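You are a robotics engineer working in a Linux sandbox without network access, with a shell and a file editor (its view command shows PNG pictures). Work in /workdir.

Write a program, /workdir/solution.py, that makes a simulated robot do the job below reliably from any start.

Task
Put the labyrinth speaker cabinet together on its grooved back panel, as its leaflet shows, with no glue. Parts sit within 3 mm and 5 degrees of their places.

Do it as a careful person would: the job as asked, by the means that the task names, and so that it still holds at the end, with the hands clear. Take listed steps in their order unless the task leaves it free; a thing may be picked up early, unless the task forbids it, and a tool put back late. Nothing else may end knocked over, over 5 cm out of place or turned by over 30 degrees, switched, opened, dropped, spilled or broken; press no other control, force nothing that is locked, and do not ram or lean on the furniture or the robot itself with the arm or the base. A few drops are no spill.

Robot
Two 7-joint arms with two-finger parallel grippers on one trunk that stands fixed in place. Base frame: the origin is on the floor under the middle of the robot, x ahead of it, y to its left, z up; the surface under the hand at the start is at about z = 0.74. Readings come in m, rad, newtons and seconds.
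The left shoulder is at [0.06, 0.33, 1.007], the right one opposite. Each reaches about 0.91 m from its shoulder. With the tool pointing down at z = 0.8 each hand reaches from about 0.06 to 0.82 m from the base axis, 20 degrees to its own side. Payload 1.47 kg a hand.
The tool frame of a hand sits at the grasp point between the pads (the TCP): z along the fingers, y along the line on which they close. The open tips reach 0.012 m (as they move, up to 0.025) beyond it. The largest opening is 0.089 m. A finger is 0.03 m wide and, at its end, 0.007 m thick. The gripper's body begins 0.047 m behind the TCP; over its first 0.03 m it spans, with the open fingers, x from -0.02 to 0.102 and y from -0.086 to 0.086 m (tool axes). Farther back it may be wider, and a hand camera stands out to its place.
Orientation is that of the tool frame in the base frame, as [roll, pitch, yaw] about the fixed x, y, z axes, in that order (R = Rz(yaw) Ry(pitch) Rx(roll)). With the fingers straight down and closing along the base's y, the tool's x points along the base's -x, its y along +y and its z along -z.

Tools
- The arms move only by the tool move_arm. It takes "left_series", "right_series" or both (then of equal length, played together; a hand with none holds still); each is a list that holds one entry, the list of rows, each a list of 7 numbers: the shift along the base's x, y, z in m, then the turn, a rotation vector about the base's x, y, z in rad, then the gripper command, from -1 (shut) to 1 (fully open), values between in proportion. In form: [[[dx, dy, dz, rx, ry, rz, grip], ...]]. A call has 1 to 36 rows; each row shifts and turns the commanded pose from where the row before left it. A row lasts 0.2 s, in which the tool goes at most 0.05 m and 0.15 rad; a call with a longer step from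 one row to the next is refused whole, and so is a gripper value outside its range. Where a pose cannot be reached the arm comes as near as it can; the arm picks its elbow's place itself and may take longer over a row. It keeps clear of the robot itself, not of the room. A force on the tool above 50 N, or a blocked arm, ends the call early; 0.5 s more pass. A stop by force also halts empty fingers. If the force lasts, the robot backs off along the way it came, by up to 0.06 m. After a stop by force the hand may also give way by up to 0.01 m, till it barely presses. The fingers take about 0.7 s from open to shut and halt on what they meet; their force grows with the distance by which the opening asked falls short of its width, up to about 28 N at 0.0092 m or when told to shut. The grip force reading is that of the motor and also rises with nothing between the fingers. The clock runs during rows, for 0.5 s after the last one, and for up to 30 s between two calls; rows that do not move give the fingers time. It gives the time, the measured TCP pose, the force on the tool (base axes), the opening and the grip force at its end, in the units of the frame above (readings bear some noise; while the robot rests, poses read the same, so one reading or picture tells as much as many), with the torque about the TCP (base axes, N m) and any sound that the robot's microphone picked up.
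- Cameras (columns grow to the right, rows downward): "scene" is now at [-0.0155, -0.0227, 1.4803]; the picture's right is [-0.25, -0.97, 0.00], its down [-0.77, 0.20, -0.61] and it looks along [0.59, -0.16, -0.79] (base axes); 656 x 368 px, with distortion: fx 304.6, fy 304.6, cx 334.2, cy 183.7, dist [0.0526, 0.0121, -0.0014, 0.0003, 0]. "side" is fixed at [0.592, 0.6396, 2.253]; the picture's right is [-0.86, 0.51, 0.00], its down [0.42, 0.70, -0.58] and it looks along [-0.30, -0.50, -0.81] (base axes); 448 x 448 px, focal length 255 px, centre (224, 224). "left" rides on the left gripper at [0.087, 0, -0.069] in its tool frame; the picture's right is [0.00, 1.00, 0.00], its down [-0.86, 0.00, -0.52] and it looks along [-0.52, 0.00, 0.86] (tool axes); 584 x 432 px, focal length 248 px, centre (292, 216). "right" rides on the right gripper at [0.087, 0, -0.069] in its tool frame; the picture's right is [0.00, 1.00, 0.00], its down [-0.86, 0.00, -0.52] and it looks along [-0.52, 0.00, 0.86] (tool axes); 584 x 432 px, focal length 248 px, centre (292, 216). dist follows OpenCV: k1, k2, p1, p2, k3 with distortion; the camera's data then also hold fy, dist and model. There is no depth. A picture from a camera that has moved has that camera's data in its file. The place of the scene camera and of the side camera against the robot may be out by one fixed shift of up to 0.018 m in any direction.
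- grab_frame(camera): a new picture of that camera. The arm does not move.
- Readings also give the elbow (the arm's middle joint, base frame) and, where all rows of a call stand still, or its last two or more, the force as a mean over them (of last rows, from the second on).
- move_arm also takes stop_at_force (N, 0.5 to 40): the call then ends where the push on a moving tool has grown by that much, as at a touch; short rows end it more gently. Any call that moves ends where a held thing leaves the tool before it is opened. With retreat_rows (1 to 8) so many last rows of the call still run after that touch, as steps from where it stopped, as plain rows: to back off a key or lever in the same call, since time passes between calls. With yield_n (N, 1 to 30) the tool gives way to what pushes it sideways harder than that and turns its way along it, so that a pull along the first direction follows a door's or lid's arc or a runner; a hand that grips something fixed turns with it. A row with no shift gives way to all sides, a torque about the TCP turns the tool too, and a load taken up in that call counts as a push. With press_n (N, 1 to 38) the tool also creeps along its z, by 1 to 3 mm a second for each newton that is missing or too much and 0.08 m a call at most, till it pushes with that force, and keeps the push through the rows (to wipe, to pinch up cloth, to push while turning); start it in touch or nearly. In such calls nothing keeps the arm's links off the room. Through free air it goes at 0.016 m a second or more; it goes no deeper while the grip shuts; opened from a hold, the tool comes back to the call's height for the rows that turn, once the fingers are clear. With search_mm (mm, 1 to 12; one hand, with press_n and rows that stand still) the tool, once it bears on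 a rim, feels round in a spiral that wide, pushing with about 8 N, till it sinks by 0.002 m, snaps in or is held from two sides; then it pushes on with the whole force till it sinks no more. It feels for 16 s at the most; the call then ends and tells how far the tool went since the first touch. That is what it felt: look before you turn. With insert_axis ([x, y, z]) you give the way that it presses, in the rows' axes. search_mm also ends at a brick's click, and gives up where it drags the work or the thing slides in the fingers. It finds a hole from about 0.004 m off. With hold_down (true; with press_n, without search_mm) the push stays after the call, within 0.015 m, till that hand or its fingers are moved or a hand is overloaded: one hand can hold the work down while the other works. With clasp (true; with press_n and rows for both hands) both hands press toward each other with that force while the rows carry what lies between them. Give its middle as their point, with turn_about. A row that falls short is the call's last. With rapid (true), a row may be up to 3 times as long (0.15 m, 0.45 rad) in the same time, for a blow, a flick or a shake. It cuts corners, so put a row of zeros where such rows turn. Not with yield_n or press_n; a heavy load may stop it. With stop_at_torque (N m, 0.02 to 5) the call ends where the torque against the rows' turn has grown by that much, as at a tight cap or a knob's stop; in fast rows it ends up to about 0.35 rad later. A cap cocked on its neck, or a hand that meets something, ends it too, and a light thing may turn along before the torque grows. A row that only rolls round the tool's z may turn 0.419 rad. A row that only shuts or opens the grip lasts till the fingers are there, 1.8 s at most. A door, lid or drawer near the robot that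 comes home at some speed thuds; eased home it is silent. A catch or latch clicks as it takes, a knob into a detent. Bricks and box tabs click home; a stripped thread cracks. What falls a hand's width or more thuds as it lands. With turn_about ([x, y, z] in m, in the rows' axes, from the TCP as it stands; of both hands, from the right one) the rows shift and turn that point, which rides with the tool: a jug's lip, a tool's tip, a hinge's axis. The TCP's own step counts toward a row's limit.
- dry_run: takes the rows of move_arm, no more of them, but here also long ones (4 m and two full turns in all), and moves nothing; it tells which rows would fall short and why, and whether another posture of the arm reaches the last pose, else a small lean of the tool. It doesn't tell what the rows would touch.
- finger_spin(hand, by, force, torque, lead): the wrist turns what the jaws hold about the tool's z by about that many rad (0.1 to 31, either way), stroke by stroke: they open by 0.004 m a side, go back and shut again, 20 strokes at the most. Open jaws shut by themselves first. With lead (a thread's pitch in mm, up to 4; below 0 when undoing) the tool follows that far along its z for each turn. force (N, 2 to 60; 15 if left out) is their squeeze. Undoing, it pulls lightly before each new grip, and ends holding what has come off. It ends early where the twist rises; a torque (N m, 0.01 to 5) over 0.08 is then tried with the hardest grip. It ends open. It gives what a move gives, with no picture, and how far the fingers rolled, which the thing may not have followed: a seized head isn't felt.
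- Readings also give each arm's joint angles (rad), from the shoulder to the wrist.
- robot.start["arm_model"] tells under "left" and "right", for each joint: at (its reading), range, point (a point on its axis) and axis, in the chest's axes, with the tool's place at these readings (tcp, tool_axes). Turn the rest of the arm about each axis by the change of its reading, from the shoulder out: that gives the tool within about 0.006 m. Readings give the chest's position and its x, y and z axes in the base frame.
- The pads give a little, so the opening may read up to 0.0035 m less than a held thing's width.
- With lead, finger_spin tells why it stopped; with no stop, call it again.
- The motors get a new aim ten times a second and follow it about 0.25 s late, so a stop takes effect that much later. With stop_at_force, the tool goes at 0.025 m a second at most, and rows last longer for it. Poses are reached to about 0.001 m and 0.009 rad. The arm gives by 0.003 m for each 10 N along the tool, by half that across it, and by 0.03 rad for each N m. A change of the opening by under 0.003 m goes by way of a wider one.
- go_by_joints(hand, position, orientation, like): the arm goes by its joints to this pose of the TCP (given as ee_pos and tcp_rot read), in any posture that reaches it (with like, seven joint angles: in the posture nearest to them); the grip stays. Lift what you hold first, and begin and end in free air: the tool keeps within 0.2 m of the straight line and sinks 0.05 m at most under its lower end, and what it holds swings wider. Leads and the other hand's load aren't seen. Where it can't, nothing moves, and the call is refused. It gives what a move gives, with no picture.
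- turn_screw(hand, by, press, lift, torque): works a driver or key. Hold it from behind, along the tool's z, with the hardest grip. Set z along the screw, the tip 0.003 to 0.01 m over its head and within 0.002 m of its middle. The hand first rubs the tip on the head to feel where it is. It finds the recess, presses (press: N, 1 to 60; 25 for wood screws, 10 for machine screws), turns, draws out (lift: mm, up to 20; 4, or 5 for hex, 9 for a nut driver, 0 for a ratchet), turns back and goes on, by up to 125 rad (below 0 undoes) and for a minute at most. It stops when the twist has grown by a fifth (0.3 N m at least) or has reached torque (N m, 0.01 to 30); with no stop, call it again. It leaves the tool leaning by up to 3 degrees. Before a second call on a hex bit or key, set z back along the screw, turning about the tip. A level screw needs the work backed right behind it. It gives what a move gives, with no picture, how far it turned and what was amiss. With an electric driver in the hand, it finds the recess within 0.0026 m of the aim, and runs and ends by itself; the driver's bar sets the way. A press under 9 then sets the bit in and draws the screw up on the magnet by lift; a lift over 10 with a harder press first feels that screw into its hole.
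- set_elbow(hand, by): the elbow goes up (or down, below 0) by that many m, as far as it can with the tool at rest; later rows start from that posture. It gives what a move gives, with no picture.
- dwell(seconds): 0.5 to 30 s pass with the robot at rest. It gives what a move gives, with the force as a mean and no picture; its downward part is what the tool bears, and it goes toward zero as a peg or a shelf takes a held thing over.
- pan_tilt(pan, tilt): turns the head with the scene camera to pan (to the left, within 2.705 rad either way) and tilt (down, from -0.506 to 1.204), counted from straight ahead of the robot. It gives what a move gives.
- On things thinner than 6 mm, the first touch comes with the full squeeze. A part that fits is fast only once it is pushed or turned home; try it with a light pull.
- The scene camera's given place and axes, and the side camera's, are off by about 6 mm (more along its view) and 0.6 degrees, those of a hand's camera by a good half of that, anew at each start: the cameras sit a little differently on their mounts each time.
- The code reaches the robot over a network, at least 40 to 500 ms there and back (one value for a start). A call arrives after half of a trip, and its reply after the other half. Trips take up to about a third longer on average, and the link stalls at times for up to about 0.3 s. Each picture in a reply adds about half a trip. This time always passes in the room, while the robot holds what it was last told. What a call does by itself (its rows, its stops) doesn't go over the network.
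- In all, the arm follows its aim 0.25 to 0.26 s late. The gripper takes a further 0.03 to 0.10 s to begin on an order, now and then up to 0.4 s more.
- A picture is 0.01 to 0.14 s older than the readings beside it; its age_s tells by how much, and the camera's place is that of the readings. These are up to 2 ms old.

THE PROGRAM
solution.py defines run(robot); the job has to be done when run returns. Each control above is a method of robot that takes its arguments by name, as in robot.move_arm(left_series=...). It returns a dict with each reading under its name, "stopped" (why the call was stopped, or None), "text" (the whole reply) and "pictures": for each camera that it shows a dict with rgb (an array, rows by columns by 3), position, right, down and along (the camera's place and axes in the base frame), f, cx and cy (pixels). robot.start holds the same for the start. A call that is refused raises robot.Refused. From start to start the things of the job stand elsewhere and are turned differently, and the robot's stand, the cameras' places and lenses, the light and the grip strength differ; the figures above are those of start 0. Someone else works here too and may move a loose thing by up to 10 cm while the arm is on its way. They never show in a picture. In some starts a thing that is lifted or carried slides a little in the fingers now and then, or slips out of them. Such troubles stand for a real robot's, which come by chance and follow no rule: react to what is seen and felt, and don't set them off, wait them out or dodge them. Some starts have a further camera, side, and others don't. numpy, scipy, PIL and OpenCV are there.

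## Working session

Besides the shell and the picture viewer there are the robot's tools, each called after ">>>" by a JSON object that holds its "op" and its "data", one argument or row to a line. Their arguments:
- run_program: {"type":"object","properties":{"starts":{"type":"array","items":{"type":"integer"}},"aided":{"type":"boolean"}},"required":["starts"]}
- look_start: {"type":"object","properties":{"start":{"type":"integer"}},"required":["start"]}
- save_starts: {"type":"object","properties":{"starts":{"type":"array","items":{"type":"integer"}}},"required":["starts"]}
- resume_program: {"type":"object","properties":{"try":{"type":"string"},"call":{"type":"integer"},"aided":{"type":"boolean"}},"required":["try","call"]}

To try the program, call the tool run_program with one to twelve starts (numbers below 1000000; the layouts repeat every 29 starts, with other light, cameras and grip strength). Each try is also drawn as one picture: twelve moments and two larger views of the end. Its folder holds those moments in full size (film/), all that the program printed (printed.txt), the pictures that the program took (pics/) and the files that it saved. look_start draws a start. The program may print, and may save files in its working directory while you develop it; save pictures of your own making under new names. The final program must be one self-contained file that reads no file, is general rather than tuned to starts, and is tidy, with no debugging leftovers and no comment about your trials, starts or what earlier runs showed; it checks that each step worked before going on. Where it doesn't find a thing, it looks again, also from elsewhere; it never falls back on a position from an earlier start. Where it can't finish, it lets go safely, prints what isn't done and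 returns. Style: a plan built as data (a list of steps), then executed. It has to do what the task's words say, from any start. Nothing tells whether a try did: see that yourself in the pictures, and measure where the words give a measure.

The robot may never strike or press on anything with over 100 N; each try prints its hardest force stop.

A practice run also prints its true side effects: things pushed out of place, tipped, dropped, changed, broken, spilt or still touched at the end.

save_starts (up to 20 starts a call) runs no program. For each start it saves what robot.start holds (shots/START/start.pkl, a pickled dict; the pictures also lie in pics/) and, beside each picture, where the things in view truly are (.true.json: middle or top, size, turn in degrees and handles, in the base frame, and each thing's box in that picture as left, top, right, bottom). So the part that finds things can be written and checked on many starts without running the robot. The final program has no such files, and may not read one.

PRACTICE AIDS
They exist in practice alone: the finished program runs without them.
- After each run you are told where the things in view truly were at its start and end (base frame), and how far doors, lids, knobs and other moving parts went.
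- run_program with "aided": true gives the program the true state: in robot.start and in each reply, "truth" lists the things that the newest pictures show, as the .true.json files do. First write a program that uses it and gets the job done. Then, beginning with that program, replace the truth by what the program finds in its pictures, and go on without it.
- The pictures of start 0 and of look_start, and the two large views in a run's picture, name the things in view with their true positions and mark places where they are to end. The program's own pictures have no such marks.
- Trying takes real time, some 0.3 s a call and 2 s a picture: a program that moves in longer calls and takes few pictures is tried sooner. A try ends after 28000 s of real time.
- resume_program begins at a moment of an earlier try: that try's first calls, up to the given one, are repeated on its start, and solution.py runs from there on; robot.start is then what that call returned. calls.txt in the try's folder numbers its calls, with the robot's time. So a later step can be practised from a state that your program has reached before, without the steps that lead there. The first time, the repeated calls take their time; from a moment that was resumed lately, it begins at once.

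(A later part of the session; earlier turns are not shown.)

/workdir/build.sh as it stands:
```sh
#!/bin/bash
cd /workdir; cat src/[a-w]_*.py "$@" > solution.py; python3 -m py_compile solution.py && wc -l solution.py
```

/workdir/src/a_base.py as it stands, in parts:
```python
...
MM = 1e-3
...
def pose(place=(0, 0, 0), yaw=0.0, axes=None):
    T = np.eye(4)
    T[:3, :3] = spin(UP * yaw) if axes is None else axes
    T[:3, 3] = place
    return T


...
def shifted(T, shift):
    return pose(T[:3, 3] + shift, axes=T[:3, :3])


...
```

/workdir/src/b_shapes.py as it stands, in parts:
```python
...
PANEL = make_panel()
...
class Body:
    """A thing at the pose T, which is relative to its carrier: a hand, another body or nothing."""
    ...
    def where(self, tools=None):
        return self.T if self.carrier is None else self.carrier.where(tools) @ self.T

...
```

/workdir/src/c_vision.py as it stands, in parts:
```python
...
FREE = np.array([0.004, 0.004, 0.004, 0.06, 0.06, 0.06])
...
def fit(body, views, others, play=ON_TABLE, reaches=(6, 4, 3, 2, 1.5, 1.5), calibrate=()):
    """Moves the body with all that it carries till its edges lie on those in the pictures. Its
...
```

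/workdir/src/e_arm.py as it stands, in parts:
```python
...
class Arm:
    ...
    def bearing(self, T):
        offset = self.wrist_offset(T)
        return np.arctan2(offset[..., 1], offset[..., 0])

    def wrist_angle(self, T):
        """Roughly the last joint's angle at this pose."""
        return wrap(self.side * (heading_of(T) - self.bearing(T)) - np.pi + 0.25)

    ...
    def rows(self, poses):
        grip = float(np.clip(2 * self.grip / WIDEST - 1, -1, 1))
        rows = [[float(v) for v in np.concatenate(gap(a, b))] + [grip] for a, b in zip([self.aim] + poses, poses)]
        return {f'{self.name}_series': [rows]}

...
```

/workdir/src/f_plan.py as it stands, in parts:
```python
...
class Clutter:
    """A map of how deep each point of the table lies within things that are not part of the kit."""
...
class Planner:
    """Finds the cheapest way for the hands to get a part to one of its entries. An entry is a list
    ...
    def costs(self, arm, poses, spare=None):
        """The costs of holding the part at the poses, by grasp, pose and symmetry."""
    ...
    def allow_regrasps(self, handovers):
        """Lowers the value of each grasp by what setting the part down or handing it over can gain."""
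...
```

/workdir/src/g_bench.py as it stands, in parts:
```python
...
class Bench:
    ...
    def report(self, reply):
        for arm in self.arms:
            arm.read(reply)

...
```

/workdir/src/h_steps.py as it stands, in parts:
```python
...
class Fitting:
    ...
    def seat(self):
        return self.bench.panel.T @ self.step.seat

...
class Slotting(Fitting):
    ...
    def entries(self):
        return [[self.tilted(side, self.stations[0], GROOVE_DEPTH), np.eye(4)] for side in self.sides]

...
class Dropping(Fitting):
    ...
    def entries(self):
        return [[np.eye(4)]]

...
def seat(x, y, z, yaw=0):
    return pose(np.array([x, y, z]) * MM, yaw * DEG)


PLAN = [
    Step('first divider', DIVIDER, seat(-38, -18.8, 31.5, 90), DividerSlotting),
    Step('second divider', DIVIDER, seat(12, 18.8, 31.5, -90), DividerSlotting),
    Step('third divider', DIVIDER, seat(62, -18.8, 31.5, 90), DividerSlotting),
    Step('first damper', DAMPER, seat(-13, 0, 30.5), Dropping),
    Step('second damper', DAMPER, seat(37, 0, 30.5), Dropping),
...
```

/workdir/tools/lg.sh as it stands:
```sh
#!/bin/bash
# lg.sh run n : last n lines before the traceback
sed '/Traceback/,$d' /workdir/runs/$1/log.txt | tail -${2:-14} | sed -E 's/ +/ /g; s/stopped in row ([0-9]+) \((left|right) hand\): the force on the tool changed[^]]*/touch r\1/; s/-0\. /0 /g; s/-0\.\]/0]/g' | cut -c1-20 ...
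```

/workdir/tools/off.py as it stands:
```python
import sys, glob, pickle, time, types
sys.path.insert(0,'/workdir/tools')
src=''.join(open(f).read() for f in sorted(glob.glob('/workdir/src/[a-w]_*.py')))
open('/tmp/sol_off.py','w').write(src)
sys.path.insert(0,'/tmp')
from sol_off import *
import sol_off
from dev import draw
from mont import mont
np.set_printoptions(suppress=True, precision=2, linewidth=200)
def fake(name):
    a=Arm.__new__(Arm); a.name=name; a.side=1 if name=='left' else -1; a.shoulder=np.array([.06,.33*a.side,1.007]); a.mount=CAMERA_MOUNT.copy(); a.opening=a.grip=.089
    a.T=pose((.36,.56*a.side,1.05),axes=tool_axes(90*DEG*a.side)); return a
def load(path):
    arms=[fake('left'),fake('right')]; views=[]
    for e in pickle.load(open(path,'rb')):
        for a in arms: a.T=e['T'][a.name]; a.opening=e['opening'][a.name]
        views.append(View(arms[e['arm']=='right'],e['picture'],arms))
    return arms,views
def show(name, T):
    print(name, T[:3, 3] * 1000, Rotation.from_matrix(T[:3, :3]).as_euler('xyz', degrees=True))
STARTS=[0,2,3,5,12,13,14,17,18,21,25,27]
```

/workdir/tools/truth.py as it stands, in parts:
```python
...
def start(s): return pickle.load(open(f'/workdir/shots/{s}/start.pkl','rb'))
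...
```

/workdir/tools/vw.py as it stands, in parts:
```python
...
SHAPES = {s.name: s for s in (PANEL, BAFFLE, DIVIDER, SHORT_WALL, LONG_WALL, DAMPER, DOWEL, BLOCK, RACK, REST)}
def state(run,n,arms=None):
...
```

>>> {"op": "run_program", "data": {
  "starts": [0,1,4,6]
}}

```text
start 0: the program ran to its end; ended at 532 s after 347 calls; force stops 0; side effects: none; picture: runs/015_start0/film.png
truly, at the start (base frame, m): grooved back panel middle [0.498, -0.093, 0.747], turned -26.0 degrees; long wall middle [0.781, 0.288, 0.778], turned -68.0 degrees; long wall middle [0.744, 0.274, 0.778], turned -68.0 degrees; short wall middle [0.706, 0.259, 0.778], turned -68.0 degrees; short wall middle [0.669, 0.244, 0.778], turned -68.0 degrees; walnut divider middle [0.632, 0.229, 0.778], turned -68.0 degrees; walnut divider middle [0.595, 0.215, 0.778], turned -68.0 degrees; walnut divider middle [0.558, 0.2, 0.778], turned -68.0 degrees; foam damper middle [0.735, 0.003, 0.763], turned 159.0 degrees; foam damper middle [0.514, 0.1, 0.763], turned -142.0 degrees; short dowel middle [0.756, -0.167, 0.764], turned -106.0 degrees; short dowel middle [0.746, -0.202, 0.764], turned -106.0 degrees; short dowel middle [0.735, -0.236, 0.764], turned -106.0 degrees; short dowel middle [0.725, -0.271, 0.764], turned -106.0 degrees; bamboo baffle middle [0.589, -0.308, 0.774], turned -84.0 degrees; panel rest middle [0.588, -0.303, 0.754], turned -84.0 degrees
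truly, at the end (base frame, m): grooved back panel middle [0.494, -0.091, 0.747], turned -26.0 degrees; long wall middle [0.524, -0.029, 0.779], turned -26.0 degrees; long wall middle [0.464, -0.153, 0.779], turned -26.0 degrees; short wall middle [0.592, -0.139, 0.779], turned 64.0 degrees; short wall middle [0.396, -0.044, 0.779], turned -116.0 degrees; walnut divider middle [0.542, -0.135, 0.779], turned -116.0 degrees; walnut divider middle [0.513, -0.08, 0.779], turned -116.0 degrees; walnut divider middle [0.452, -0.091, 0.779], turned -116.0 degrees; foam damper middle [0.527, -0.108, 0.778], turned 155.0 degrees; foam damper middle [0.483, -0.085, 0.778], turned 154.0 degrees; bamboo baffle middle [0.56, -0.337, 0.774], turned -150.0 degrees; panel rack middle [0.669, 0.244, 0.75], turned -68.0 degrees; yellow capacitor middle [0.36, -0.705, 0.75], turned -6.0 degrees; blue terminal pack middle [0.48, -0.705, 0.75], turned -3.0 degrees; panel rest middle [0.588, -0.303, 0.754], turned -84.0 degrees; dowel block middle [0.74, -0.219, 0.75], turned -106.0 degrees
second damper: the damper is not where it was

start 1: the program ran to its end; ended at 231 s after 123 calls; force stops 0; side effects: none; picture: runs/015_start1/film.png
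truly, at the start (base frame, m): grooved back panel middle [0.478, -0.1, 0.747], turned -133.0 degrees; long wall middle [0.725, 0.256, 0.778], turned -90.0 degrees; long wall middle [0.685, 0.256, 0.778], turned -90.0 degrees; short wall middle [0.645, 0.256, 0.778], turned -90.0 degrees; short wall middle [0.605, 0.256, 0.778], turned -90.0 degrees; walnut divider middle [0.565, 0.256, 0.778], turned -90.0 degrees; walnut divider middle [0.525, 0.256, 0.778], turned -90.0 degrees; walnut divider middle [0.485, 0.256, 0.778], turned -90.0 degrees; foam damper middle [0.715, 0.071, 0.763], turned 117.0 degrees; foam damper middle [0.549, 0.101, 0.763], turned -136.0 degrees; short dowel middle [0.762, -0.23, 0.764], turned -97.0 degrees; short dowel middle [0.757, -0.266, 0.764], turned -97.0 degrees; short dowel middle [0.753, -0.302, 0.764], turned -97.0 degrees; short dowel middle [0.748, -0.337, 0.764], turned -97.0 degrees; bamboo baffle middle [0.565, -0.376, 0.774], turned -122.0 degrees; blue terminal pack middle [0.48, -0.705, 0.75], turned -3.0 degrees
truly, at the end (base frame, m): grooved back panel middle [0.479, -0.101, 0.747], turned -133.0 degrees; long wall middle [0.725, 0.256, 0.778], turned -90.0 degrees; long wall middle [0.685, 0.256, 0.778], turned -90.0 degrees; short wall middle [0.645, 0.256, 0.778], turned -90.0 degrees; short wall middle [0.605, 0.256, 0.778], turned -90.0 degrees; walnut divider middle [0.565, 0.256, 0.778], turned -90.0 degrees; walnut divider middle [0.57, 0.011, 0.755], turned -161.0 degrees; walnut divider middle [0.491, -0.06, 0.779], turned 137.0 degrees; foam damper middle [0.715, 0.071, 0.763], turned 117.0 degrees; foam damper middle [0.549, 0.101, 0.763], turned -136.0 degrees; short dowel middle [0.762, -0.23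, 0.764], turned -97.0 degrees; bamboo baffle middle [0.565, -0.376, 0.774], turned -122.0 degrees; panel rack middle [0.605, 0.256, 0.75], turned -90.0 degrees; blue terminal pack middle [0.48, -0.705, 0.75], turned -3.0 degrees; yellow capacitor middle [0.36, -0.705, 0.75], turned -6.0 degrees; leaflet middle [0.905, -0.062, 0.873], turned -89.0 degrees
second divider: the divider has left the fingers
second divider: the divider cannot be held in any useful way
second divider: the divider cannot be held in any useful way
second divider: the divider cannot be held in any useful way
.py", line 1040, in choose_pick
    self.widen_until(lambda: totals().min())
    ~~~~~~~~~~~~~~~~^^^^^^^^^^^^^^^^^^^^^^^^
  File "solution.py", line 1027, in widen_until
    raise Trouble('cannot be held in any useful way', self.part)
<run_path>.Trouble: the divider cannot be held in any useful way

start 4: the program ran to its end; ended at 293 s after 158 calls; force stops 0; side effects: lb foam0 is still touched; picture: runs/015_start4/film.png
truly, at the start (base frame, m): grooved back panel middle [0.443, -0.161, 0.747], turned 111.0 degrees; long wall middle [0.64, 0.205, 0.778], turned -86.0 degrees; long wall middle [0.6, 0.203, 0.778], turned -86.0 degrees; short wall middle [0.56, 0.2, 0.778], turned -86.0 degrees; short wall middle [0.52, 0.198, 0.778], turned -86.0 degrees; walnut divider middle [0.48, 0.195, 0.778], turned -86.0 degrees; walnut divider middle [0.44, 0.193, 0.778], turned -86.0 degrees; walnut divider middle [0.4, 0.19, 0.778], turned -86.0 degrees; foam damper middle [0.47, 0.053, 0.763], turned 18.0 degrees; foam damper middle [0.712, -0.162, 0.763], turned 8.0 degrees; short dowel middle [0.718, -0.299, 0.764], turned -83.0 degrees; short dowel middle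 [0.722, -0.335, 0.764], turned -83.0 degrees; short dowel middle [0.726, -0.371, 0.764], turned -83.0 degrees; bamboo baffle middle [0.53, -0.427, 0.774], turned -66.0 degrees; panel rack middle [0.52, 0.198, 0.75], turned -86.0 degrees; yellow capacitor middle [0.36, -0.755, 0.75], turned -6.0 degrees
truly, at the end (base frame, m): grooved back panel middle [0.441, -0.157, 0.747], turned 111.0 degrees; long wall middle [0.64, 0.205, 0.778], turned -86.0 degrees; long wall middle [0.6, 0.203, 0.778], turned -86.0 degrees; short wall middle [0.56, 0.2, 0.778], turned -86.0 degrees; short wall middle [0.52, 0.198, 0.778], turned -86.0 degrees; walnut divider middle [0.437, -0.092, 0.779], turned 21.0 degrees; walnut divider middle [0.417, -0.153, 0.779], turned -159.0 degrees; walnut divider middle [0.475, -0.185, 0.779], turned -159.0 degrees; foam damper middle [0.47, 0.054, 1.132], turned 18.0 degrees; foam damper middle [0.712, -0.162, 0.763], turned 8.0 degrees; bamboo baffle middle [0.53, -0.427, 0.774], turned -66.0 degrees; yellow capacitor middle [0.36, -0.755, 0.75], turned -6.0 degrees; blue terminal pack middle [0.48, -0.755, 0.75], turned -3.0 degrees; panel rest middle [0.528, -0.422, 0.754], turned -66.0 degrees; green resistor pack middle [0.435, -0.835, 0.749], turned 6.0 degrees; black coil middle [0.33, -0.84, 0.75], turned -90.0 degrees
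first damper: the left arm did not get there: out of reach
first damper: the left arm did not get there: out of reach
first damper: the left arm did not get there: out of reach
first damper: the left arm did not get there: out of reach
 self.bench.above_all(self.arm, self.tool(T)))
    ~~~~~~~~~~~~~~~~~^^^^^^^^^^^^^^^^^^^^^^^^^^^^^^^^^^^^^^^^^^^^^^^^^^^^^^^^
  File "solution.py", line 1141, in travel
    raise Trouble(f'the {arm.name} arm did not get there: {stop}')
<run_path>.Trouble: the left arm did not get there: out of reach

start 6: the program ran to its end; ended at 563 s after 306 calls; force stops 0; side effects: none; picture: runs/015_start6/film.png
truly, at the start (base frame, m): grooved back panel middle [0.465, -0.001, 0.747], turned 1.0 degrees; long wall middle [0.739, 0.19, 0.778], turned -103.0 degrees; long wall middle [0.7, 0.199, 0.778], turned -103.0 degrees; short wall middle [0.661, 0.208, 0.778], turned -103.0 degrees; short wall middle [0.622, 0.218, 0.778], turned -103.0 degrees; walnut divider middle [0.583, 0.227, 0.778], turned -103.0 degrees; walnut divider middle [0.545, 0.236, 0.778], turned -103.0 degrees; walnut divider middle [0.506, 0.246, 0.778], turned -103.0 degrees; foam damper middle [0.673, -0.088, 0.763], turned -125.0 degrees; foam damper middle [0.721, -0.18, 0.763], turned 10.0 degrees; short dowel middle [0.725, -0.26, 0.764], turned -63.0 degrees; bamboo baffle middle [0.517, -0.286, 0.774], turned -126.0 degrees; yellow capacitor middle [0.41, -0.705, 0.75], turned -6.0 degrees; black banana plug middle [0.58, 0.645, 0.746], turned -90.0 degrees; black banana plug middle [0.58, 0.605, 0.746], turned -90.0 degrees; black coil middle [0.38, -0.79, 0.75], turned -90.0 degrees
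truly, at the end (base frame, m): grooved back panel middle [0.463, -0.002, 0.747], turned 1.0 degrees; long wall middle [0.462, 0.067, 0.779], turned -179.0 degrees; long wall middle [0.464, -0.072, 0.779], turned 1.0 degrees; short wall middle [0.572, -0.002, 0.779], turned 90.0 degrees; short wall middle [0.354, -0.004, 0.779], turned 91.0 degrees; walnut divider middle [0.526, -0.02, 0.779], turned 90.0 degrees; walnut divider middle [0.475, 0.016, 0.779], turned 91.0 degrees; walnut divider middle [0.425, -0.021, 0.779], turned 90.0 degrees; foam damper middle [0.451, -0.003, 0.778], turned -179.0 degrees; foam damper middle [0.501, -0.002, 0.778], turned 1.0 degrees; bamboo baffle middle [0.517, -0.286, 0.774], turned -126.0 degrees; panel rack middle [0.622, 0.218, 0.75], turned -103.0 degrees; yellow capacitor middle [0.41, -0.705, 0.75], turned -6.0 degrees; blue terminal pack middle [0.53, -0.705, 0.75], turned -3.0 degrees; black coil middle [0.38, -0.79, 0.75], turned -90.0 degrees; green resistor pack middle [0.485, -0.785, 0.749], turned 6.0 degrees
```

```bash
cd /workdir && tools/lg.sh 015_start1 26 | head -16; echo; grep -n -B4 -A16 "RECOVER" runs/015_start0/log.txt | sed -E 's/ +/ /g' | cut -c1-170 | head -30; echo; grep -A8 "STEP first damper" runs/015_start4/log.txt | head -10 | sed -E 's/ +/ /g' | cut -c1-330; grep -h "  hold " runs/015_start*/log.txt | sed -E 's/ +/ /g' | cut -c1-120 | awk '{print}' | grep -v "moved \[ *-\?0\.[0-9]* -\?0\.[0-9]* -\?0\.[0-9]* *\]"
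```

```text
[ 114 216s 241r] fit dowel v[25, 26, 27] r3 sup 0.74/35 moved [0 0 0] [ 0. 0 0] 
[ 114 216s 241r] fit dowel v[25, 26, 27] r3 sup 0.84/31 moved [0 0.1 0. ] [0 0 0.] 
[ 114 216s 241r] fit dowel v[25, 26, 27] r3 sup 1.00/19 moved [0 0.1 0. ] [0 0 0] 
[ 114 216s 241r] fit damper v[25, 26, 27] r3 sup 0.77/193 moved [ 0.2 0.4 0 ] [ 0. 0 -0.1] -> [714.8 71. 763. ] [ 0. 0. -62.5]
[ 114 216s 242r] fit damper v[25, 26, 27] r3 sup 0.86/222 moved [ 0. 0.1 0 ] [ 0. 0. -0.9] -> [549. 101.2 763. ] [ 0. 0 43.9]
[ 114 216s 242r] fit divider v[25, 26, 27] r3 sup 0.99/266 moved [-0.8 -0.4 0. ] [ 0. 0. -0.5] -> [569.2 11. 753. ] [85.3 10.2 19.1]
[ 114 216s 242r] STEP second divider
[ 114 216s 246r] RECOVER the divider cannot be held in any useful way
[ 123 231s 257r] fit back panel v[28, 29, 30] r3 sup 1.00/1915 moved [-0.1 -0.1 0 ] [ 0. 0 0.] -> [ 478.7 -100.7 747.5] [ 0. 0. -132.7]
[ 123 231s 257r] fit baffle v[28, 29, 30] r3 sup 1.00/91 moved [-0.2 0. 0 ] [ 0. 0 0.2] -> [ 564.8 -376.4 774. ] [ 0. 0 -122.2]
[ 123 231s 257r] fit rack v[28, 29, 30] r3 sup 0.89/444 moved [-0.2 0. 0 ] [ 0. 0 -0.1] -> [605.3 255.6 750. ] [ 0. 0. -90.2]
[ 123 231s 257r] fit divider v[28, 29, 30] r3 sup 0.89/306 moved [ 0.2 0.1 0 ] [0 -0.1 0.1] 
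[ 123 231s 258r] fit divider v[28, 29, 30] r3 sup 0.77/71 moved [ 0.3 0 0 ] [0 0 0] 
[ 123 231s 258r] fit short wall v[28, 29, 30] r3 sup 0.89/73 moved [-0.2 0. 0. ] [0 0 0.] 
[ 123 231s 258r] fit short wall v[28, 29, 30] r3 sup 0.95/201 moved [0 -0.1 0 ] [0. 0.1 0. ] 
[ 123 231s 258r] fit long wall v[28, 29, 30] r3 sup 0.98/498 moved [-0.3 0 0 ] [ 0.1 0 0.1] 

92-[ 199 316s 335r] leave [ 0.4 -0.7 -0.3] [ 0.3 -0.1 0.4] q [ 0.6 0.8 0.2 1.4 -0.2 0.9 0.4]
93-[ 203 320s 338r] fit back panel v[38] r5 sup 0.83/715 moved [ 0.1 -0.1 -0. ] [0. 0. 0.] -> [494.8 -91.4 747.5] [ 0. 0. -26.1]
94-[ 203 320s 338r] fit damper v[38] r5 sup 0.48/33 moved [ 0.3 -0.3 -0. ] [0. 0. 0.] 
95-[ 203 320s 338r] fit damper v[38] r14 sup 0.48/33 moved [ 0.3 -0.3 -0. ] [0. 0. 0.] 
96:[ 203 320s 338r] RECOVER the damper is not where it was
97-[ 214 339s 350r] fit back panel v[39, 40, 41] r3 sup 0.98/1966 moved [-0.2 0.3 0. ] [ 0. 0. -0.] -> [494.6 -91.1 747.5] [ 0. 0. -26.1]
98-[ 214 339s 350r] fit baffle v[39, 40, 41] r3 sup 0.99/837 moved [0.1 0.4 0. ] [-0. -0. 0.1] -> [ 588.8 -307.8 774. ] [ 0. -0. -84.1]
99-[ 214 339s 350r] fit rack v[39, 40, 41] r3 sup 0.71/128 moved [ 0.2 -0.5 -0. ] [ 0. -0. -0.6] -> [669.3 243.9 750. ] [ 0. 0. -68.9]
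100-[ 214 339s 350r] fit divider v[39, 40, 41] r3 sup 0.94/287 moved [ 0.1 -0.6 -0. ] [0.1 0. 0. ] 
101-[ 214 339s 350r] fit divider v[39, 40, 41] r3 sup 0.88/254 moved [ 0.3 -0.4 -0. ] [0.1 0. 0.2] 
102-[ 214 339s 351r] fit divider v[39, 40, 41] r3 sup 0.87/225 moved [ 0.3 -0.9 -0. ] [0.1 0. 0.1] 
103-[ 214 339s 351r] fit short wall v[39, 40, 41] r3 sup 0.89/173 moved [ 0. -0.3 -0. ] [ 0.1 -0.1 0.2] 
104-[ 214 339s 351r] fit short wall v[39, 40, 41] r3 sup 0.95/63 moved [-0.3 -0.3 -0. ] [ 0.1 -0.1 0.1] 
105-[ 214 339s 351r] fit long wall v[39, 40, 41] r3 sup 0.90/29 moved [-0. 0.1 0. ] [ 0. -0.1 0.1] 
106-[ 214 339s 351r] fit long wall v[39, 40, 41] r3 sup 0.00/0 moved [0. 0. 0.] [0. 0. 0.] 
107-[ 214 339s 351r] fit dowel block v[39, 40, 41] r3 sup 0.98/324 moved [-0.1 -0.2 0. ] [-0. -0. 0.1] -> [ 740.3 -219.1 750. ] [-0. 0. 73.8]
108-[ 214 339s 351r] fit dowel v[39, 40, 41] r3 sup 0.91/70 moved [ 0.2 0.1 -0. ] [-0. 0. -0.] 
109-[ 214 339s 351r] fit dowel v[39, 40, 41] r3 sup 0.87/70 moved [ 0.2 0. -0. ] [-0. 0. -0.] 
110-[ 214 339s 351r] fit dowel v[39, 40, 41] r3 sup 0.89/70 moved [ 0.2 0.1 -0. ] [-0. 0. -0.] 
111-[ 214 339s 351r] fit dowel v[39, 40, 41] r3 sup 0.74/35 moved [ 0.2 -0.1 0. ] [ 0. 0. -0.] 
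112-[ 214 339s 351r] fit damper v[39, 40, 41] r3 sup 0.93/122 moved [ 0.5 0.5 -0. ] [-0.1 0. 0. ] 

[ 136 264s 276r] STEP first damper
[ 136 264s 277r] pick damper left at [470.1 53.3 763. ] [ -0. 0. -162.5] grasp [ 0. 0. 14.6] [180. 0. 180.] spare 0.23 wrist 1.15
[ 139 271s 281r] fit damper v[29] r5 sup 0.78/74 moved [-0.8 0. -0. ] [-0. -0. 0.4] -> [469.3 53.4 763. ] [ -0. 0. -162.]
[ 145 281s 287r] holds 46.0 F [-0.2 -0.1 0.2] q [ 2.6 -1.2 -1.7 2. -1.3 1.2 1.7]
[ 146 282s 289r] move enter 0 value 0.1
[ 147 282s 290r] dry: left hand would fall short: row 14, 15, 16 (row 14: joint 1 at its end (1 is at the shoulder); short by 0.016 m and 0.105 rad; another posture of the arm reaches the last pose)
[ 149 285s 294r] RECOVER the left arm did not get there: out of reach
[ 149 285s 294r] STEP first damper
[ 149 285s 294r] move enter 0 value 0.1
[ 150 285s 294r] dry: left hand would fall short: row 10, 11, 12 (row 10: joint 1 at its end (1 is at the shoulder); short by 0.019 m and 0.122 rad; another posture of the arm reaches the last pose)
[ 71 132s 148r] hold divider v[19] moved [-0.5 0. 2. ] [-0. 0.3 0. ] sup 0.89
[ 118 200s 218r] hold divider v[26] moved [-1.5 0.1 8. ] [ 0.1 -0.8 0. ] sup 0.89
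[ 245 386s 388r] hold short wall v[45] moved [-0.5 0.1 8. ] [-0. -0.1 0.1] sup 0.88
[ 64 126s 150r] hold divider v[18] moved [-0.8 0.1 2. ] [0. 0.1 0.1] sup 0.87
[ 68 146s 158r] hold divider v[18] moved [-0.9 -0. 2. ] [ 0. -0.1 -0. ] sup 0.95
[ 72 151s 163r] hold divider v[19] moved [-1. -0. -0.] [ 0. -1. -0.] sup 0.95
[ 95 192s 203r] hold divider v[22] moved [-0.8 -0.2 6. ] [-0. -0.8 -0.1] sup 0.90
[ 66 146s 154r] hold divider v[18] moved [-0.6 -0. 2. ] [-0. 0.3 -0.1] sup 0.93
[ 97 200s 211r] hold divider v[23] moved [-0.8 0. 2. ] [-0. 0.4 -0. ] sup 0.82
[ 200 380s 367r] hold short wall v[38] moved [ 0.5 -0.1 6. ] [-0.1 -0. 0. ] sup 0.95
[ 228 429s 405r] hold short wall v[42] moved [-0.2 -0. 2. ] [-0.1 -0.1 -0. ] sup 0.96
```

```bash
cd /workdir && grep -B8 -A3 -m1 "RECOVER" runs/015_start1/log.txt | sed -E 's/ +/ /g' | cut -c1-220; grep FALLEN runs/015_start1/log.txt| sed -E 's/ +/ /g' | cut -c1-260; python tools/vw.py 015_start1 25 26 27r 25r; grep -n "go_by\|efused" runs/015_start4/calls.txt | head -5
```

```text
[ 80 147s 170r] fit divider v[20] r5 sup 0.85/104 moved [ 0. 0.2 -0. ] [-0. 0.1 0.1] 
[ 80 147s 170r] seated
[ 80 147s 170r] STEP second divider
[ 80 147s 171r] pick divider left at [525.2 255.7 778. ] [ 0. 0. -90.] grasp [ 0. 0. 29.2] [180. 0. 180.] spare 0.251 wrist 1.98
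[ 83 153s 176r] fit divider v[21] r5 sup 0.89/111 moved [-0.2 -0.4 -0. ] [ 0. 0. -0.] 
[ 89 161s 182r] holds 8.8 F [-0. 0.1 0.2] q [ 1.1 0.4 -0.9 2.2 0.5 0.7 1.4]
[ 90 162s 184r] move enter 0 value 0.0
[ 92 168s 192r] move_arm left {} [ 23.9 -28.6 82.6] [-10.3 2.6 14.6] F [-1.4 -2.1 -1.5] op 0.3 ['stopped in row 24 (left hand): the held thing left the tool; the comma'] 
[ 92 168s 192r] RECOVER the divider has left the fingers
[ 92 168s 192r] LOSE divider [486.2 -85. 861.6] [-10.3 2.6 151.8]
[ 103 187s 215r] FALLEN divider v[22, 23, 24] from [486.2 -85. 861.6] [-10.3 2.6 151.8] -> [570. 11.3 753. ] [85.3 10.2 19.7] 6s Fit(count=264, support=np.float64(0.9507575757575758), merit=np.float64(0.7998346836327604)
[ 103 187s 215r] fit back panel v[22, 23, 24] r3 sup 1.00/2412 moved [ 0.3 0. -0. ] [ 0. -0. 0.] -> [ 478.9 -100.7 747.5] [ 0. -0. -132.7]
[ 103 187s 215r] FALLEN divider v[22, 23, 24] from [486.2 -85. 861.6] [-10.3 2.6 151.8] -> [570. 11.3 753. ] [85.3 10.2 19.7] 6s Fit(count=264, support=np.float64(0.9507575757575758), merit=np.float64(0.7998346836327604))
```

View /workdir/view/m0.png

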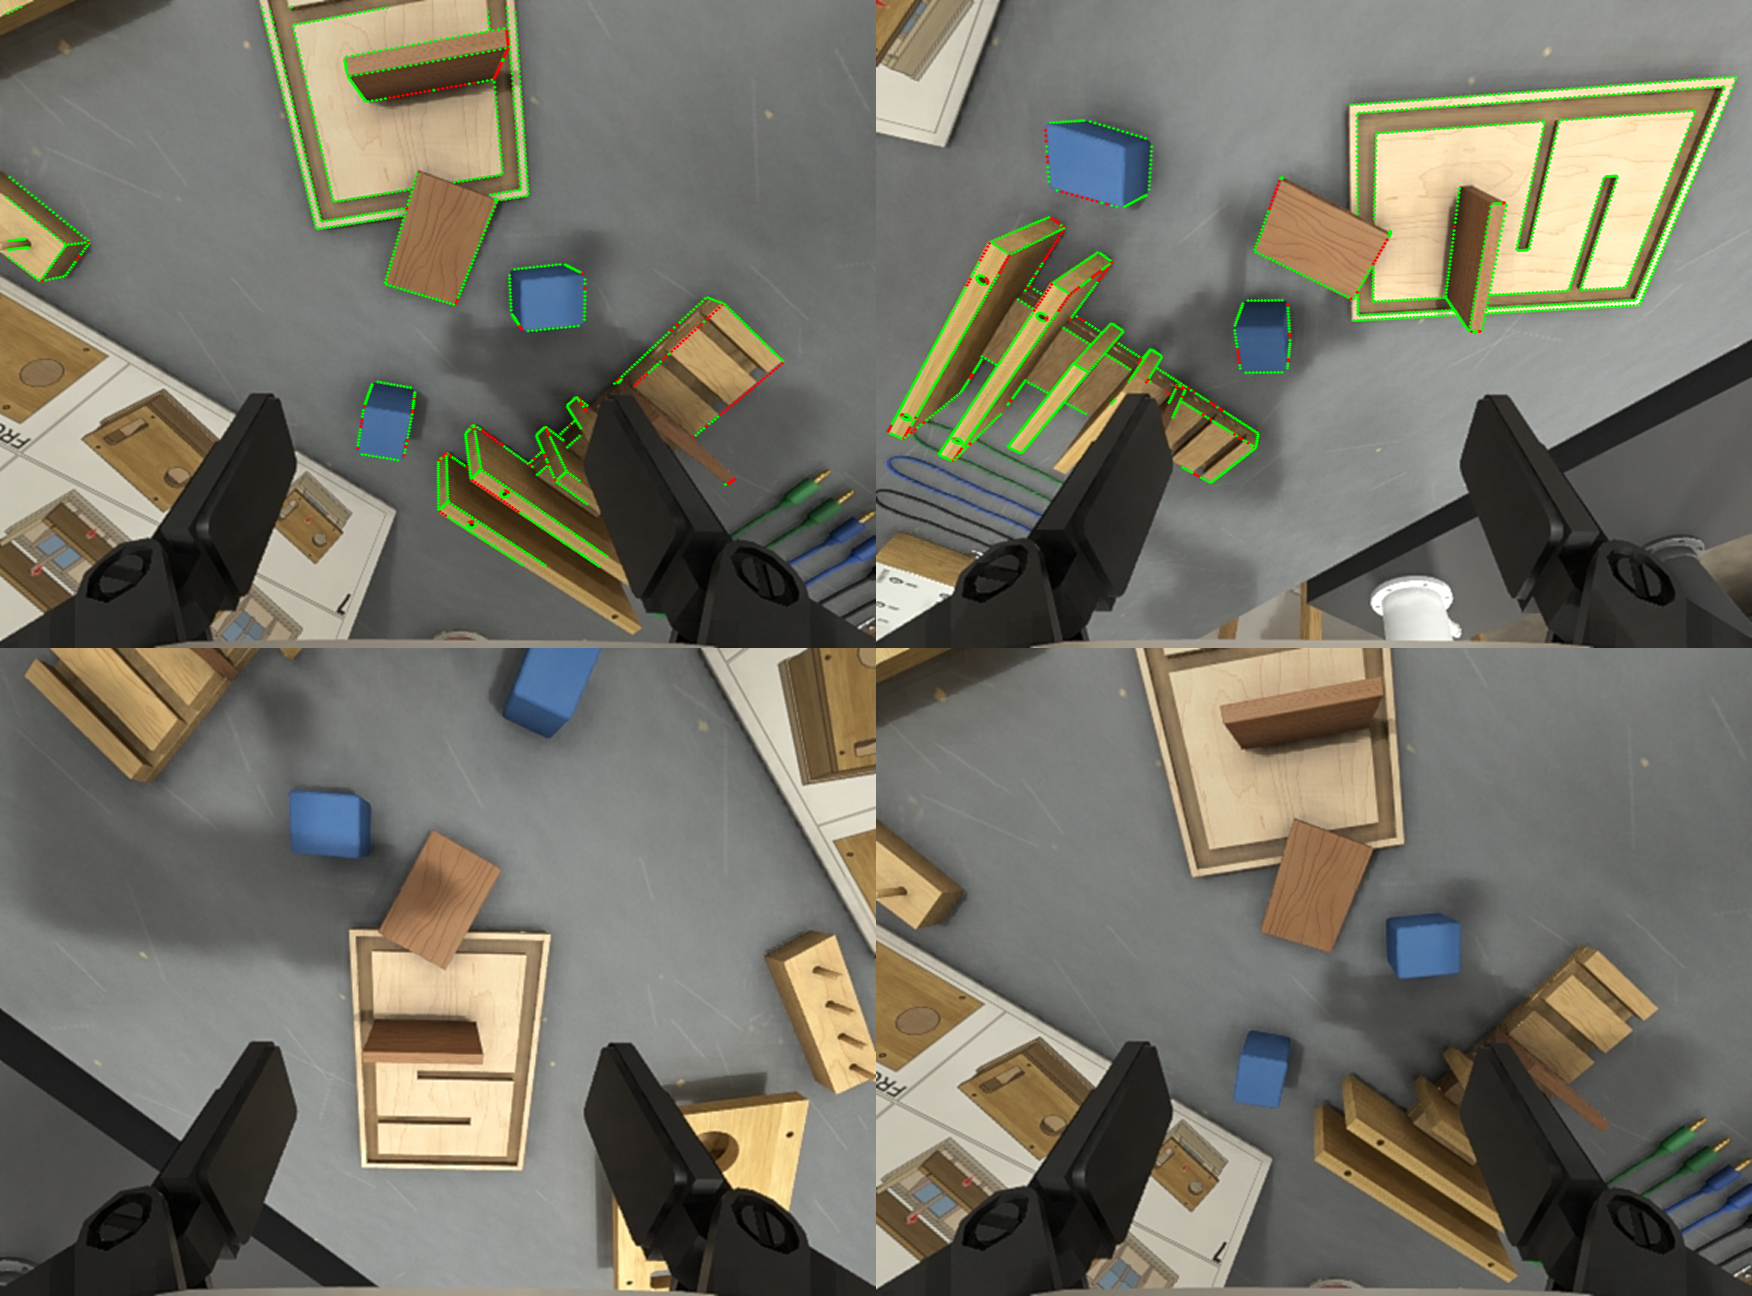

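```bash
cd /workdir && cat >> tools/vw.py <<'EOF'


def bench_of(run, name=None):
    path = sorted(glob.glob(f'/workdir/runs/{run}/state_*.pkl'))[-1] if name is None else f'/workdir/runs/{run}/{name}'
    d=pickle.load(open(path,'rb')); b=Bench.__new__(Bench); b.arms=[fake('left'),fake('right')]
    for a in b.arms:
        e=d['arms'][a.name]; a.mount,a.cast,a.grip,a.T,a.opening,a.joints=e['mount'],e['cast'],e['grip'],e['T'],e['opening'],e['joints']; a.load=None; a.aim=a.T
    b.bodies=[Body(SHAPES[k],T) for k,T,_ in d['bodies']]
    for x,(_,_,c) in zip(b.bodies,d['bodies']): x.carrier=None if c is None else b.arms[c=='right'] if isinstance(c,str) else b.bodies[c]
    b.panel=next(x for x in b.bodies if x.shape is PANEL); b.missing=[]; b.failed_grasps=[]
    b.clutter=Clutter.__new__(Clutter); b.clutter.depth=d['clutter']
    return b
EOF
cat > exp/p1.py <<'EOF'
import sys; sys.path.insert(0,'/workdir/tools')
from vw import *
b=bench_of('015_start1'); part=b.bodies[-1]; show('part',part.T)
step=PLAN[1]; f=step.fitting(b,part,step)
P=Planner(b,part,[[f.seat()@T for T in e] for e in f.entries()]); t=time.time(); P.allow_regrasps(True); print(time.time()-t)
for arm in b.arms:
    c=P.costs(arm,[part.where()])[:,0].min(1)
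    print(arm.name); 
    for i,g in enumerate(P.grasps):
        if g.width>.03 or np.isfinite(c[i]): print(i,g.T[:3,3]*1000,g.T[:3,2],round(g.width,3),c[i],P.value[arm][i],len(P.meetings[arm][i]))
EOF
python exp/p1.py
cat > exp/inset.py <<'EOF'
import sys; sys.path.insert(0,'/workdir/tools')
from vw import *
def inset(shape,e):
    if not hasattr(shape,'r0'): shape.r0=shape.rows.copy()
    shape.rows=shape.r0.copy(); k=shape.r0[:,14]==0
    shape.rows[k,:3]-=e*(shape.r0[k,6:9]+shape.r0[k,9:12])
for run,ns,name in (('015_start1',(22,23,24,25,26,27),'divider'),('015_start0',(39,40,41),'divider'),('015_start0',(39,40,41),'short wall'),('015_start1',(25,26,27,28,29,30),'long wall'),('015_start1',(25,26,27,28,29,30),'short wall')):
    arms=[fake('left'),fake('right')]; V=[]
    for n in ns: v,B,_=state(run,n,arms); V.append(v)
    for part in [x for x in B if x.shape.name==name]:
        T0=part.T.copy(); out=[]
        for e in (-.1,0,.1,.2,.3,.4):
            inset(part.shape,e*MM); part.T=T0.copy(); r=fit(part,V,B,FREE,(3,2,1.5,1.5)); out.append(f'{r.merit:.2f}/{part.where()[2,3]*1000:.1f}')
        part.T=T0; print(run,name,r.count,*out)
EOF
python exp/inset.py
```

```text
part [569.11  10.95 753.05] [85.28 10.22 19.07]
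3.3772671222686768
left
56 [ 0.  16.2  0. ] [ 0. -1.  0.] 0.06 inf 30.658667108596514 8
57 [ 0.  16.2  0. ] [ 0. -1.  0.] 0.06 inf 30.658667108596514 8
58 [28.  16.2  0. ] [ 0. -1.  0.] 0.06 inf 14.901266008324178 24
59 [28.  16.2  0. ] [ 0. -1.  0.] 0.06 inf 14.901266008324178 24
60 [-28.   16.2   0. ] [ 0. -1.  0.] 0.06 inf 14.901266008324178 24
61 [-28.   16.2   0. ] [ 0. -1.  0.] 0.06 inf 14.901266008324178 24
right
56 [ 0.  16.2  0. ] [ 0. -1.  0.] 0.06 inf 30.658667108596514 8
57 [ 0.  16.2  0. ] [ 0. -1.  0.] 0.06 inf 30.658667108596514 8
58 [28.  16.2  0. ] [ 0. -1.  0.] 0.06 inf 14.901266008324178 24
59 [28.  16.2  0. ] [ 0. -1.  0.] 0.06 inf 14.901266008324178 24
60 [-28.   16.2   0. ] [ 0. -1.  0.] 0.06 inf 14.901266008324178 24
61 [-28.   16.2   0. ] [ 0. -1.  0.] 0.06 inf 14.901266008324178 24
015_start1 divider 632 0.67/778.8 0.74/779.0 0.79/779.2 0.82/779.3 0.83/779.5 0.80/779.7
015_start1 divider 223 0.68/777.7 0.72/777.9 0.75/778.1 0.77/778.3 0.79/778.4 0.79/778.9
015_start1 divider 513 0.78/754.0 0.81/754.3 0.83/754.5 0.84/754.7 0.84/754.9 0.83/755.1
015_start0 divider 282 0.84/777.7 0.87/778.0 0.88/778.2 0.86/778.5 0.82/778.9 0.77/779.3
015_start0 divider 251 0.75/777.9 0.77/778.4 0.79/778.9 0.77/779.4 0.76/779.8 0.74/780.2
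015_start0 divider 229 0.79/778.0 0.83/778.4 0.85/778.7 0.84/779.0 0.81/779.4 0.77/779.9
015_start0 short wall 174 0.83/776.9 0.81/777.6 0.80/778.1 0.77/778.5 0.73/778.8 0.69/779.0
015_start0 short wall 69 0.91/777.3 0.91/777.5 0.90/777.8 0.89/778.0 0.87/778.2 0.85/778.4
015_start1 long wall 999 0.90/777.8 0.90/777.9 0.88/778.1 0.84/778.2 0.79/778.3 0.73/778.5
015_start1 long wall 911 0.90/777.6 0.91/777.8 0.89/778.0 0.85/778.2 0.80/778.4 0.74/778.5
015_start1 short wall 151 0.84/778.4 0.87/778.5 0.87/778.6 0.86/778.7 0.84/778.8 0.82/778.7
015_start1 short wall 341 0.86/777.4 0.88/777.7 0.90/778.0 0.89/778.1 0.87/778.1 0.85/778.2
```

```bash
cd /workdir && for r in 015_start0 015_start4 015_start6; do echo $r; grep -E "pick |holds|go_by|dry:" runs/$r/log.txt | sed -E 's/ +/ /g' | sed -E 's/^\[[^]]*\] //; s/pick ([a-z ]+) (left|right) at (\[[^]]*\]).*wrist (.*)/\2 \3 w\4/; s/holds.* q /   q /' | cut -c1-150 | paste -sd' ' | sed -E 's/(left|right) \[/\n\1 [/g'; done; python - <<'EOF'
import pickle
for s in (0,1,4,6,9):
    d=pickle.load(open(f'/workdir/shots/{s}/start.pkl','rb')); print(d['left_joint angles'],d['right_joint angles'])
m=d['arm_model']
for k in ('left','right'): print(k,[(j['range'],j['axis']) for j in m[k]['joints']] if 'joints' in m[k] else m[k])
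EOF
```

```text
015_start0
dry: right hand would fall short: row 7 (row 7: joint 1 at its end (1 is at the shoulder); short by 0.005 m and 0.0 rad; another posture of the arm re go_by_joints right {} [ 587.8 -511.9 1125.4] [179.9 -20. 89.9] F [-0.3 -0.8 1. ] op 88.9 [] [-0.9 0.6 0.8 0.9 -0.1 1.8 -1.8] 
left [557.6 200.1 778. ] w-0.69    q [ 0.9 0.5 -0.7 2. 0.4 0.8 -1.2] 
left [594.8 214.9 778. ] w-0.73    q [ 0.8 0.6 -0.6 1.9 0.4 0.8 -1.3] 
left [631.9 229.6 778. ] w-0.77    q [ 0.6 0.6 -0.5 1.7 0.4 0.9 -1.3] 
left [514.5 99.7 763. ] w1.38    q [ 1.2 0.6 -0.7 2.1 0.6 0.7 0.7] 
left [734.8 2.6 763. ] w0.36    q [ 0.7 1.1 -0.4 1.1 0.5 0.8 -0.1] 
left [450.7 149.8 763. ] w0.68    q [ 2.5 -0.4 -2.1 2.4 -0.6 0.6 0.9] dry: left hand would fall short: row 12 (row 12: joint 1 at its end (1 is at the shoulder); short by 0.024 m and 0.035 rad; another posture of the arm go_by_joints left {} [ 0.7 -0.1 145.6] [ 0.1 -0.1 0.2] F [1.2 0.1 0.3] op 45.9 [] [ 0.6 0.6 0.2 1.2 -0.1 1.3 0.4] 
right [ 588.8 -307.8 774. ] w-0.01    q [-0.1 0.5 -0.1 1.9 0.1 0.7 -0.3] 
left [669.3 243.9 778. ] w-0.81    q [ 0.2 0.7 -0.1 1.6 0.1 0.9 -1.1] 
left [706.6 258.3 778. ] w-0.84    q [ 0.1 0.8 0. 1.4 -0. 1. -1.1] 
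left [744. 272.6 778. ] w-0.96    q [-0.1 0.9 0.2 1.3 0.2 0.9 -1.3] 
left [781.3 287. 778. ] w-1.02    q [-0.2 1. 0.2 1.1 0.1 1. -1.3]
015_start4

right [400.6 190.3 778. ] w-0.39    q [ 0.6 0.8 0.6 1.5 -0.5 1. -0.4] 
left [440.5 192.8 778. ] w-0.91    q [ 2. -0.9 -1.6 2.4 -1.1 1.1 -0.4] 
left [480.4 195.3 778. ] w2.19    q [ 2.1 -1. -1.7 2.2 -1.2 1.2 2.7] 
left [470.1 53.3 763. ] w1.15    q [ 2.6 -1.2 -1.7 2. -1.3 1.2 1.7] dry: left hand would fall short: row 14, 15, 16 (row 14: joint 1 at its end (1 is at the shoulder); short by 0.016 m and 0.105 rad; another posture of dry: left hand would fall short: row 10, 11, 12 (row 10: joint 1 at its end (1 is at the shoulder); short by 0.019 m and 0.122 rad; another posture of dry: left hand would fall short: row 10, 11, 12 (row 10: joint 1 at its end (1 is at the shoulder); short by 0.023 m and 0.122 rad; another posture of dry: left hand would fall short: row 10, 11, 12 (row 10: joint 1 at its end (1 is at the shoulder); short by 0.029 m and 0.14 rad; another posture of 
015_start6

left [505.7 245.8 778. ] w1.77    q [ 1. 0.3 -0.8 2.3 0.3 0.7 1.3] 
left [544.6 236.5 778. ] w1.78    q [ 1. 0.5 -0.8 2.1 0.5 0.8 1.2] 
left [583.5 227.2 778. ] w1.78    q [ 0.9 0.6 -0.8 2. 0.6 0.8 1.2] 
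right [672.7 -87.5 763. ] w-0.33    q [ 0.8 1. -0.6 1.3 0.6 1.1 -0.9] 
right [ 721.4 -179.7 763. ] w0.29    q [ 0.6 1.1 -0.7 1.1 0.7 1.2 -0.3] 
left [622.4 217.8 778. ] w1.78    q [ 0.6 0.6 -0.4 1.8 0.3 0.8 1.3] 
left [661.3 208.5 778. ] w1.79    q [ 0.5 0.7 -0.4 1.6 0.3 0.9 1.3] 
left [700.2 199.2 778. ] w1.79    q [ 0.5 0.8 -0.4 1.3 0.3 1. 1.4] 
left [739.1 189.9 778. ] w1.81    q [ 0.4 1. -0.3 1. 0.3 1.2 1.4]
[0.688, -0.271, -0.246, 2.042, -0.066, 1.363, -2.677] [-0.908, 0.74, 1.438, 1.611, -0.738, 1.452, -2.55]
[0.686, -0.288, -0.255, 2.08, -0.073, 1.34, -2.683] [-0.227, 0.145, -0.536, 1.639, 0.075, 1.377, 2.368]
[0.688, -0.222, -0.239, 2.161, -0.056, 1.197, -2.665] [-1.023, -0.267, 0.113, 1.991, 0.03, 1.415, 2.225]
[-0.304, 0.141, -0.464, 1.703, 0.066, 1.312, 2.361] [-0.63, -0.262, -0.124, 2.159, -0.033, 1.243, 2.403]
[-0.497, 0.143, -0.157, 1.806, 0.024, 1.194, 2.48] [-0.48, -0.281, -0.332, 2.122, -0.094, 1.286, 2.368]
left {'at': [-0.4969, 0.14277, -0.15725, 1.80607, 0.02409, 1.1945, 2.48011], 'range': [[-3.05433, 3.05433], [-2.02458, 2.05949], [-3.05433, 3.05433], [-0.05236, 3.15905], [-3.05433, 3.05433], [-1.65806, 3.10669], [-3.05433, 3.05433]], 'point': [[0.06, 0.33, 0.0], [0.06, 0.33, 0.0], [0.0966, 0.3499, 0.29], [0.1378, 0.3816, 0.2826], [0.4128, 0.5932, 0.2289], [0.4128, 0.5932, 0.2289], [0.4728, 0.6399, 0.1319]], 'axis': [[0.0, 0.0, -1.0], [-0.4767, 0.8791, 0.0], [-0.125, -0.0678, -0.9898], [-0.6071, 0.7943, 0.0223], [-0.734, -0.5713, 0.3673], [-0.6142, 0.7891, 0.0], [-0.0001, -0.0001, 1.0]], 'slides': [False, False, False, False, False, False, False], 'tcp': [0.4728, 0.6399, -0.0179], 'tool_axes': [[-1.0, 0.0001, -0.0001], [0.0001, 1.0, 0.0001], [0.0001, 0.0001, -1.0]]}
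right {'at': [-0.48014, -0.28117, -0.33109, 2.12249, -0.09407, 1.28701, 2.36894], 'range': [[-3.05433, 3.05433], [-2.02458, 2.05949], [-3.05433, 3.05433], [-0.05236, 3.15905], [-3.05433, 3.05433], [-1.65806, 3.10669], [-3.05433, 3.05433]], 'point': [[0.06, -0.33, 0.0], [0.06, -0.33, 0.0], [-0.0121, -0.2924, 0.2815], [0.0223, -0.3296, 0.2953], [0.2681, -0.5794, 0.2734], [0.2681, -0.5794, 0.2734], [0.3225, -0.6325, 0.1764]], 'axis': [[0.0, 0.0, 1.0], [0.462, 0.8869, 0.0], [-0.2462, 0.1282, 0.9607], [0.7139, 0.6945, 0.0902], [0.6874, -0.6702, -0.28], [0.6981, 0.716, 0.0], [0.0, 0.0, -1.0]], 'slides': [False, False, False, False, False, False, False], 'tcp': [0.3225, -0.6325, 0.0266], 'tool_axes': [[-1.0, 0.0001, 0.0], [0.0001, 1.0, 0.0], [0.0, 0.0, -1.0]]}
```

```bash
cd /workdir && cat > exp/x1.py <<'EOF'


def run(robot):
    b = Bench(robot); arm = b.arms[0]; arm.grip = 0
    print(arm.T[:3, 3], arm.joints)
    def go(T, like):
        try:
            r = robot.go_by_joints(hand='left', position=T[:3, 3].tolist(), orientation=Rotation.from_matrix(T[:3, :3]).as_euler('xyz').tolist(), **({'like': like} if like else {}))
            b.report(r); arm.aim = arm.T; print('ok', r['time_s'], r['stopped'], arm.joints)
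        except robot.Refused as e: print('refused', str(e)[:400])
    def like(T): return [-float(arm.bearing(T)) - 0.2, 0.6, 0.3, 1.7, -0.2, 1.2, float(arm.wrist_angle(T))]
    T = shifted(arm.T, (0, -0.2, -0.1)); go(T, like(T))
    T = arm.T.copy(); go(T, like(T))
    for by in (0.1, 0.1, -0.1):
        r = robot.set_elbow(hand='left', by=by); b.report(r); print(by, r['time_s'], arm.joints, r['left_elbow'], r['text'][-150:])
    T = arm.parking; go(T, like(T))
    T = pose((0.6, 0.2, 1.0), axes=arm.T[:3, :3]); go(T, like(T))
EOF
./build.sh exp/x1.py
```

```text
1643 solution.py
```

>>> {"op": "resume_program", "data": {
  "try": "015_start4",
  "call": 149
}}

```text
start 4: the program ran to its end; ended at 301 s after 7 calls; force stops 0; side effects: lb foam0 is still touched; picture: runs/016_start4/film.png
truly, at the start (base frame, m): grooved back panel middle [0.443, -0.161, 0.747], turned 111.0 degrees; long wall middle [0.64, 0.205, 0.778], turned -86.0 degrees; long wall middle [0.6, 0.203, 0.778], turned -86.0 degrees; short wall middle [0.56, 0.2, 0.778], turned -86.0 degrees; short wall middle [0.52, 0.198, 0.778], turned -86.0 degrees; walnut divider middle [0.48, 0.195, 0.778], turned -86.0 degrees; walnut divider middle [0.44, 0.193, 0.778], turned -86.0 degrees; walnut divider middle [0.4, 0.19, 0.778], turned -86.0 degrees; foam damper middle [0.47, 0.053, 0.763], turned 18.0 degrees; foam damper middle [0.712, -0.162, 0.763], turned 8.0 degrees; short dowel middle [0.718, -0.299, 0.764], turned -83.0 degrees; short dowel middle [0.722, -0.335, 0.764], turned -83.0 degrees; short dowel middle [0.726, -0.371, 0.764], turned -83.0 degrees; bamboo baffle middle [0.53, -0.427, 0.774], turned -66.0 degrees; panel rack middle [0.52, 0.198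, 0.75], turned -86.0 degrees; yellow capacitor middle [0.36, -0.755, 0.75], turned -6.0 degrees
truly, at the end (base frame, m): grooved back panel middle [0.441, -0.157, 0.747], turned 111.0 degrees; long wall middle [0.64, 0.205, 0.778], turned -86.0 degrees; long wall middle [0.6, 0.203, 0.778], turned -86.0 degrees; short wall middle [0.56, 0.2, 0.778], turned -86.0 degrees; short wall middle [0.52, 0.198, 0.778], turned -86.0 degrees; walnut divider middle [0.436, -0.088, 0.779], turned 21.0 degrees; walnut divider middle [0.419, -0.153, 0.779], turned -159.0 degrees; walnut divider middle [0.475, -0.185, 0.779], turned -159.0 degrees; foam damper middle [0.6, 0.199, 0.985], turned -30.0 degrees; foam damper middle [0.712, -0.162, 0.763], turned 8.0 degrees; short dowel middle [0.718, -0.299, 0.764], turned -83.0 degrees; short dowel middle [0.722, -0.335, 0.764], turned -83.0 degrees; short dowel middle [0.726, -0.371, 0.764], turned -83.0 degrees; bamboo baffle middle [0.53, -0.427, 0.774], turned -66.0 degrees; panel rack middle [0.52, 0.198, 0.75], turned -86.0 degrees; green banana plug middle [0.53, 0.395, 0.746], turned -90.0 degrees
[0.4691 0.0533 0.9373] [ 2.492 -1.014 -1.436  1.915 -1.009  1.504  1.593]
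ok 289.6 None [ 0.805  0.667  0.072  1.452 -0.051  1.019  1.199]
ok 290.7 None [ 0.803  0.665  0.073  1.454 -0.047  1.021  1.199]
0.1 291.8 [ 0.806  0.663  0.07   1.456 -0.049  1.019  1.199] [0.211, 0.1666, 1.205]  -0.3454, 1.304]
chest position: [-0.0, 0.0001, 1.007]
chest axes: [[1.0, 0.0, 0.0], [0.0, 1.0, 0.0], [0.0, 0.0, 1.0]]
head pan, tilt: [-0.229, 0.927]
0.1 292.8 [ 0.806  0.663  0.07   1.456 -0.049  1.019  1.199] [0.211, 0.1666, 1.205]  -0.3454, 1.304]
chest position: [-0.0, 0.0001, 1.007]
chest axes: [[1.0, 0.0, 0.0], [0.0, 1.0, 0.0], [0.0, 0.0, 1.0]]
head pan, tilt: [-0.229, 0.927]
-0.1 294.9 [ 0.093  1.173  1.332  1.381 -1.133  1.422  1.707] [0.3299, 0.2527, 1.1083] 4, 1.304]
chest position: [-0.0, 0.0001, 1.007]
chest axes: [[1.0, 0.0001, 0.0], [-0.0001, 1.0, 0.0], [0.0, 0.0, 1.0]]
head pan, tilt: [-0.229, 0.927]
ok 299.2 None [-0.614 -0.138  0.007  1.923  0.002  1.36  -1.129]
ok 301.3 None [-0.213  0.311  0.532  1.597 -0.157  1.279 -0.175]
```

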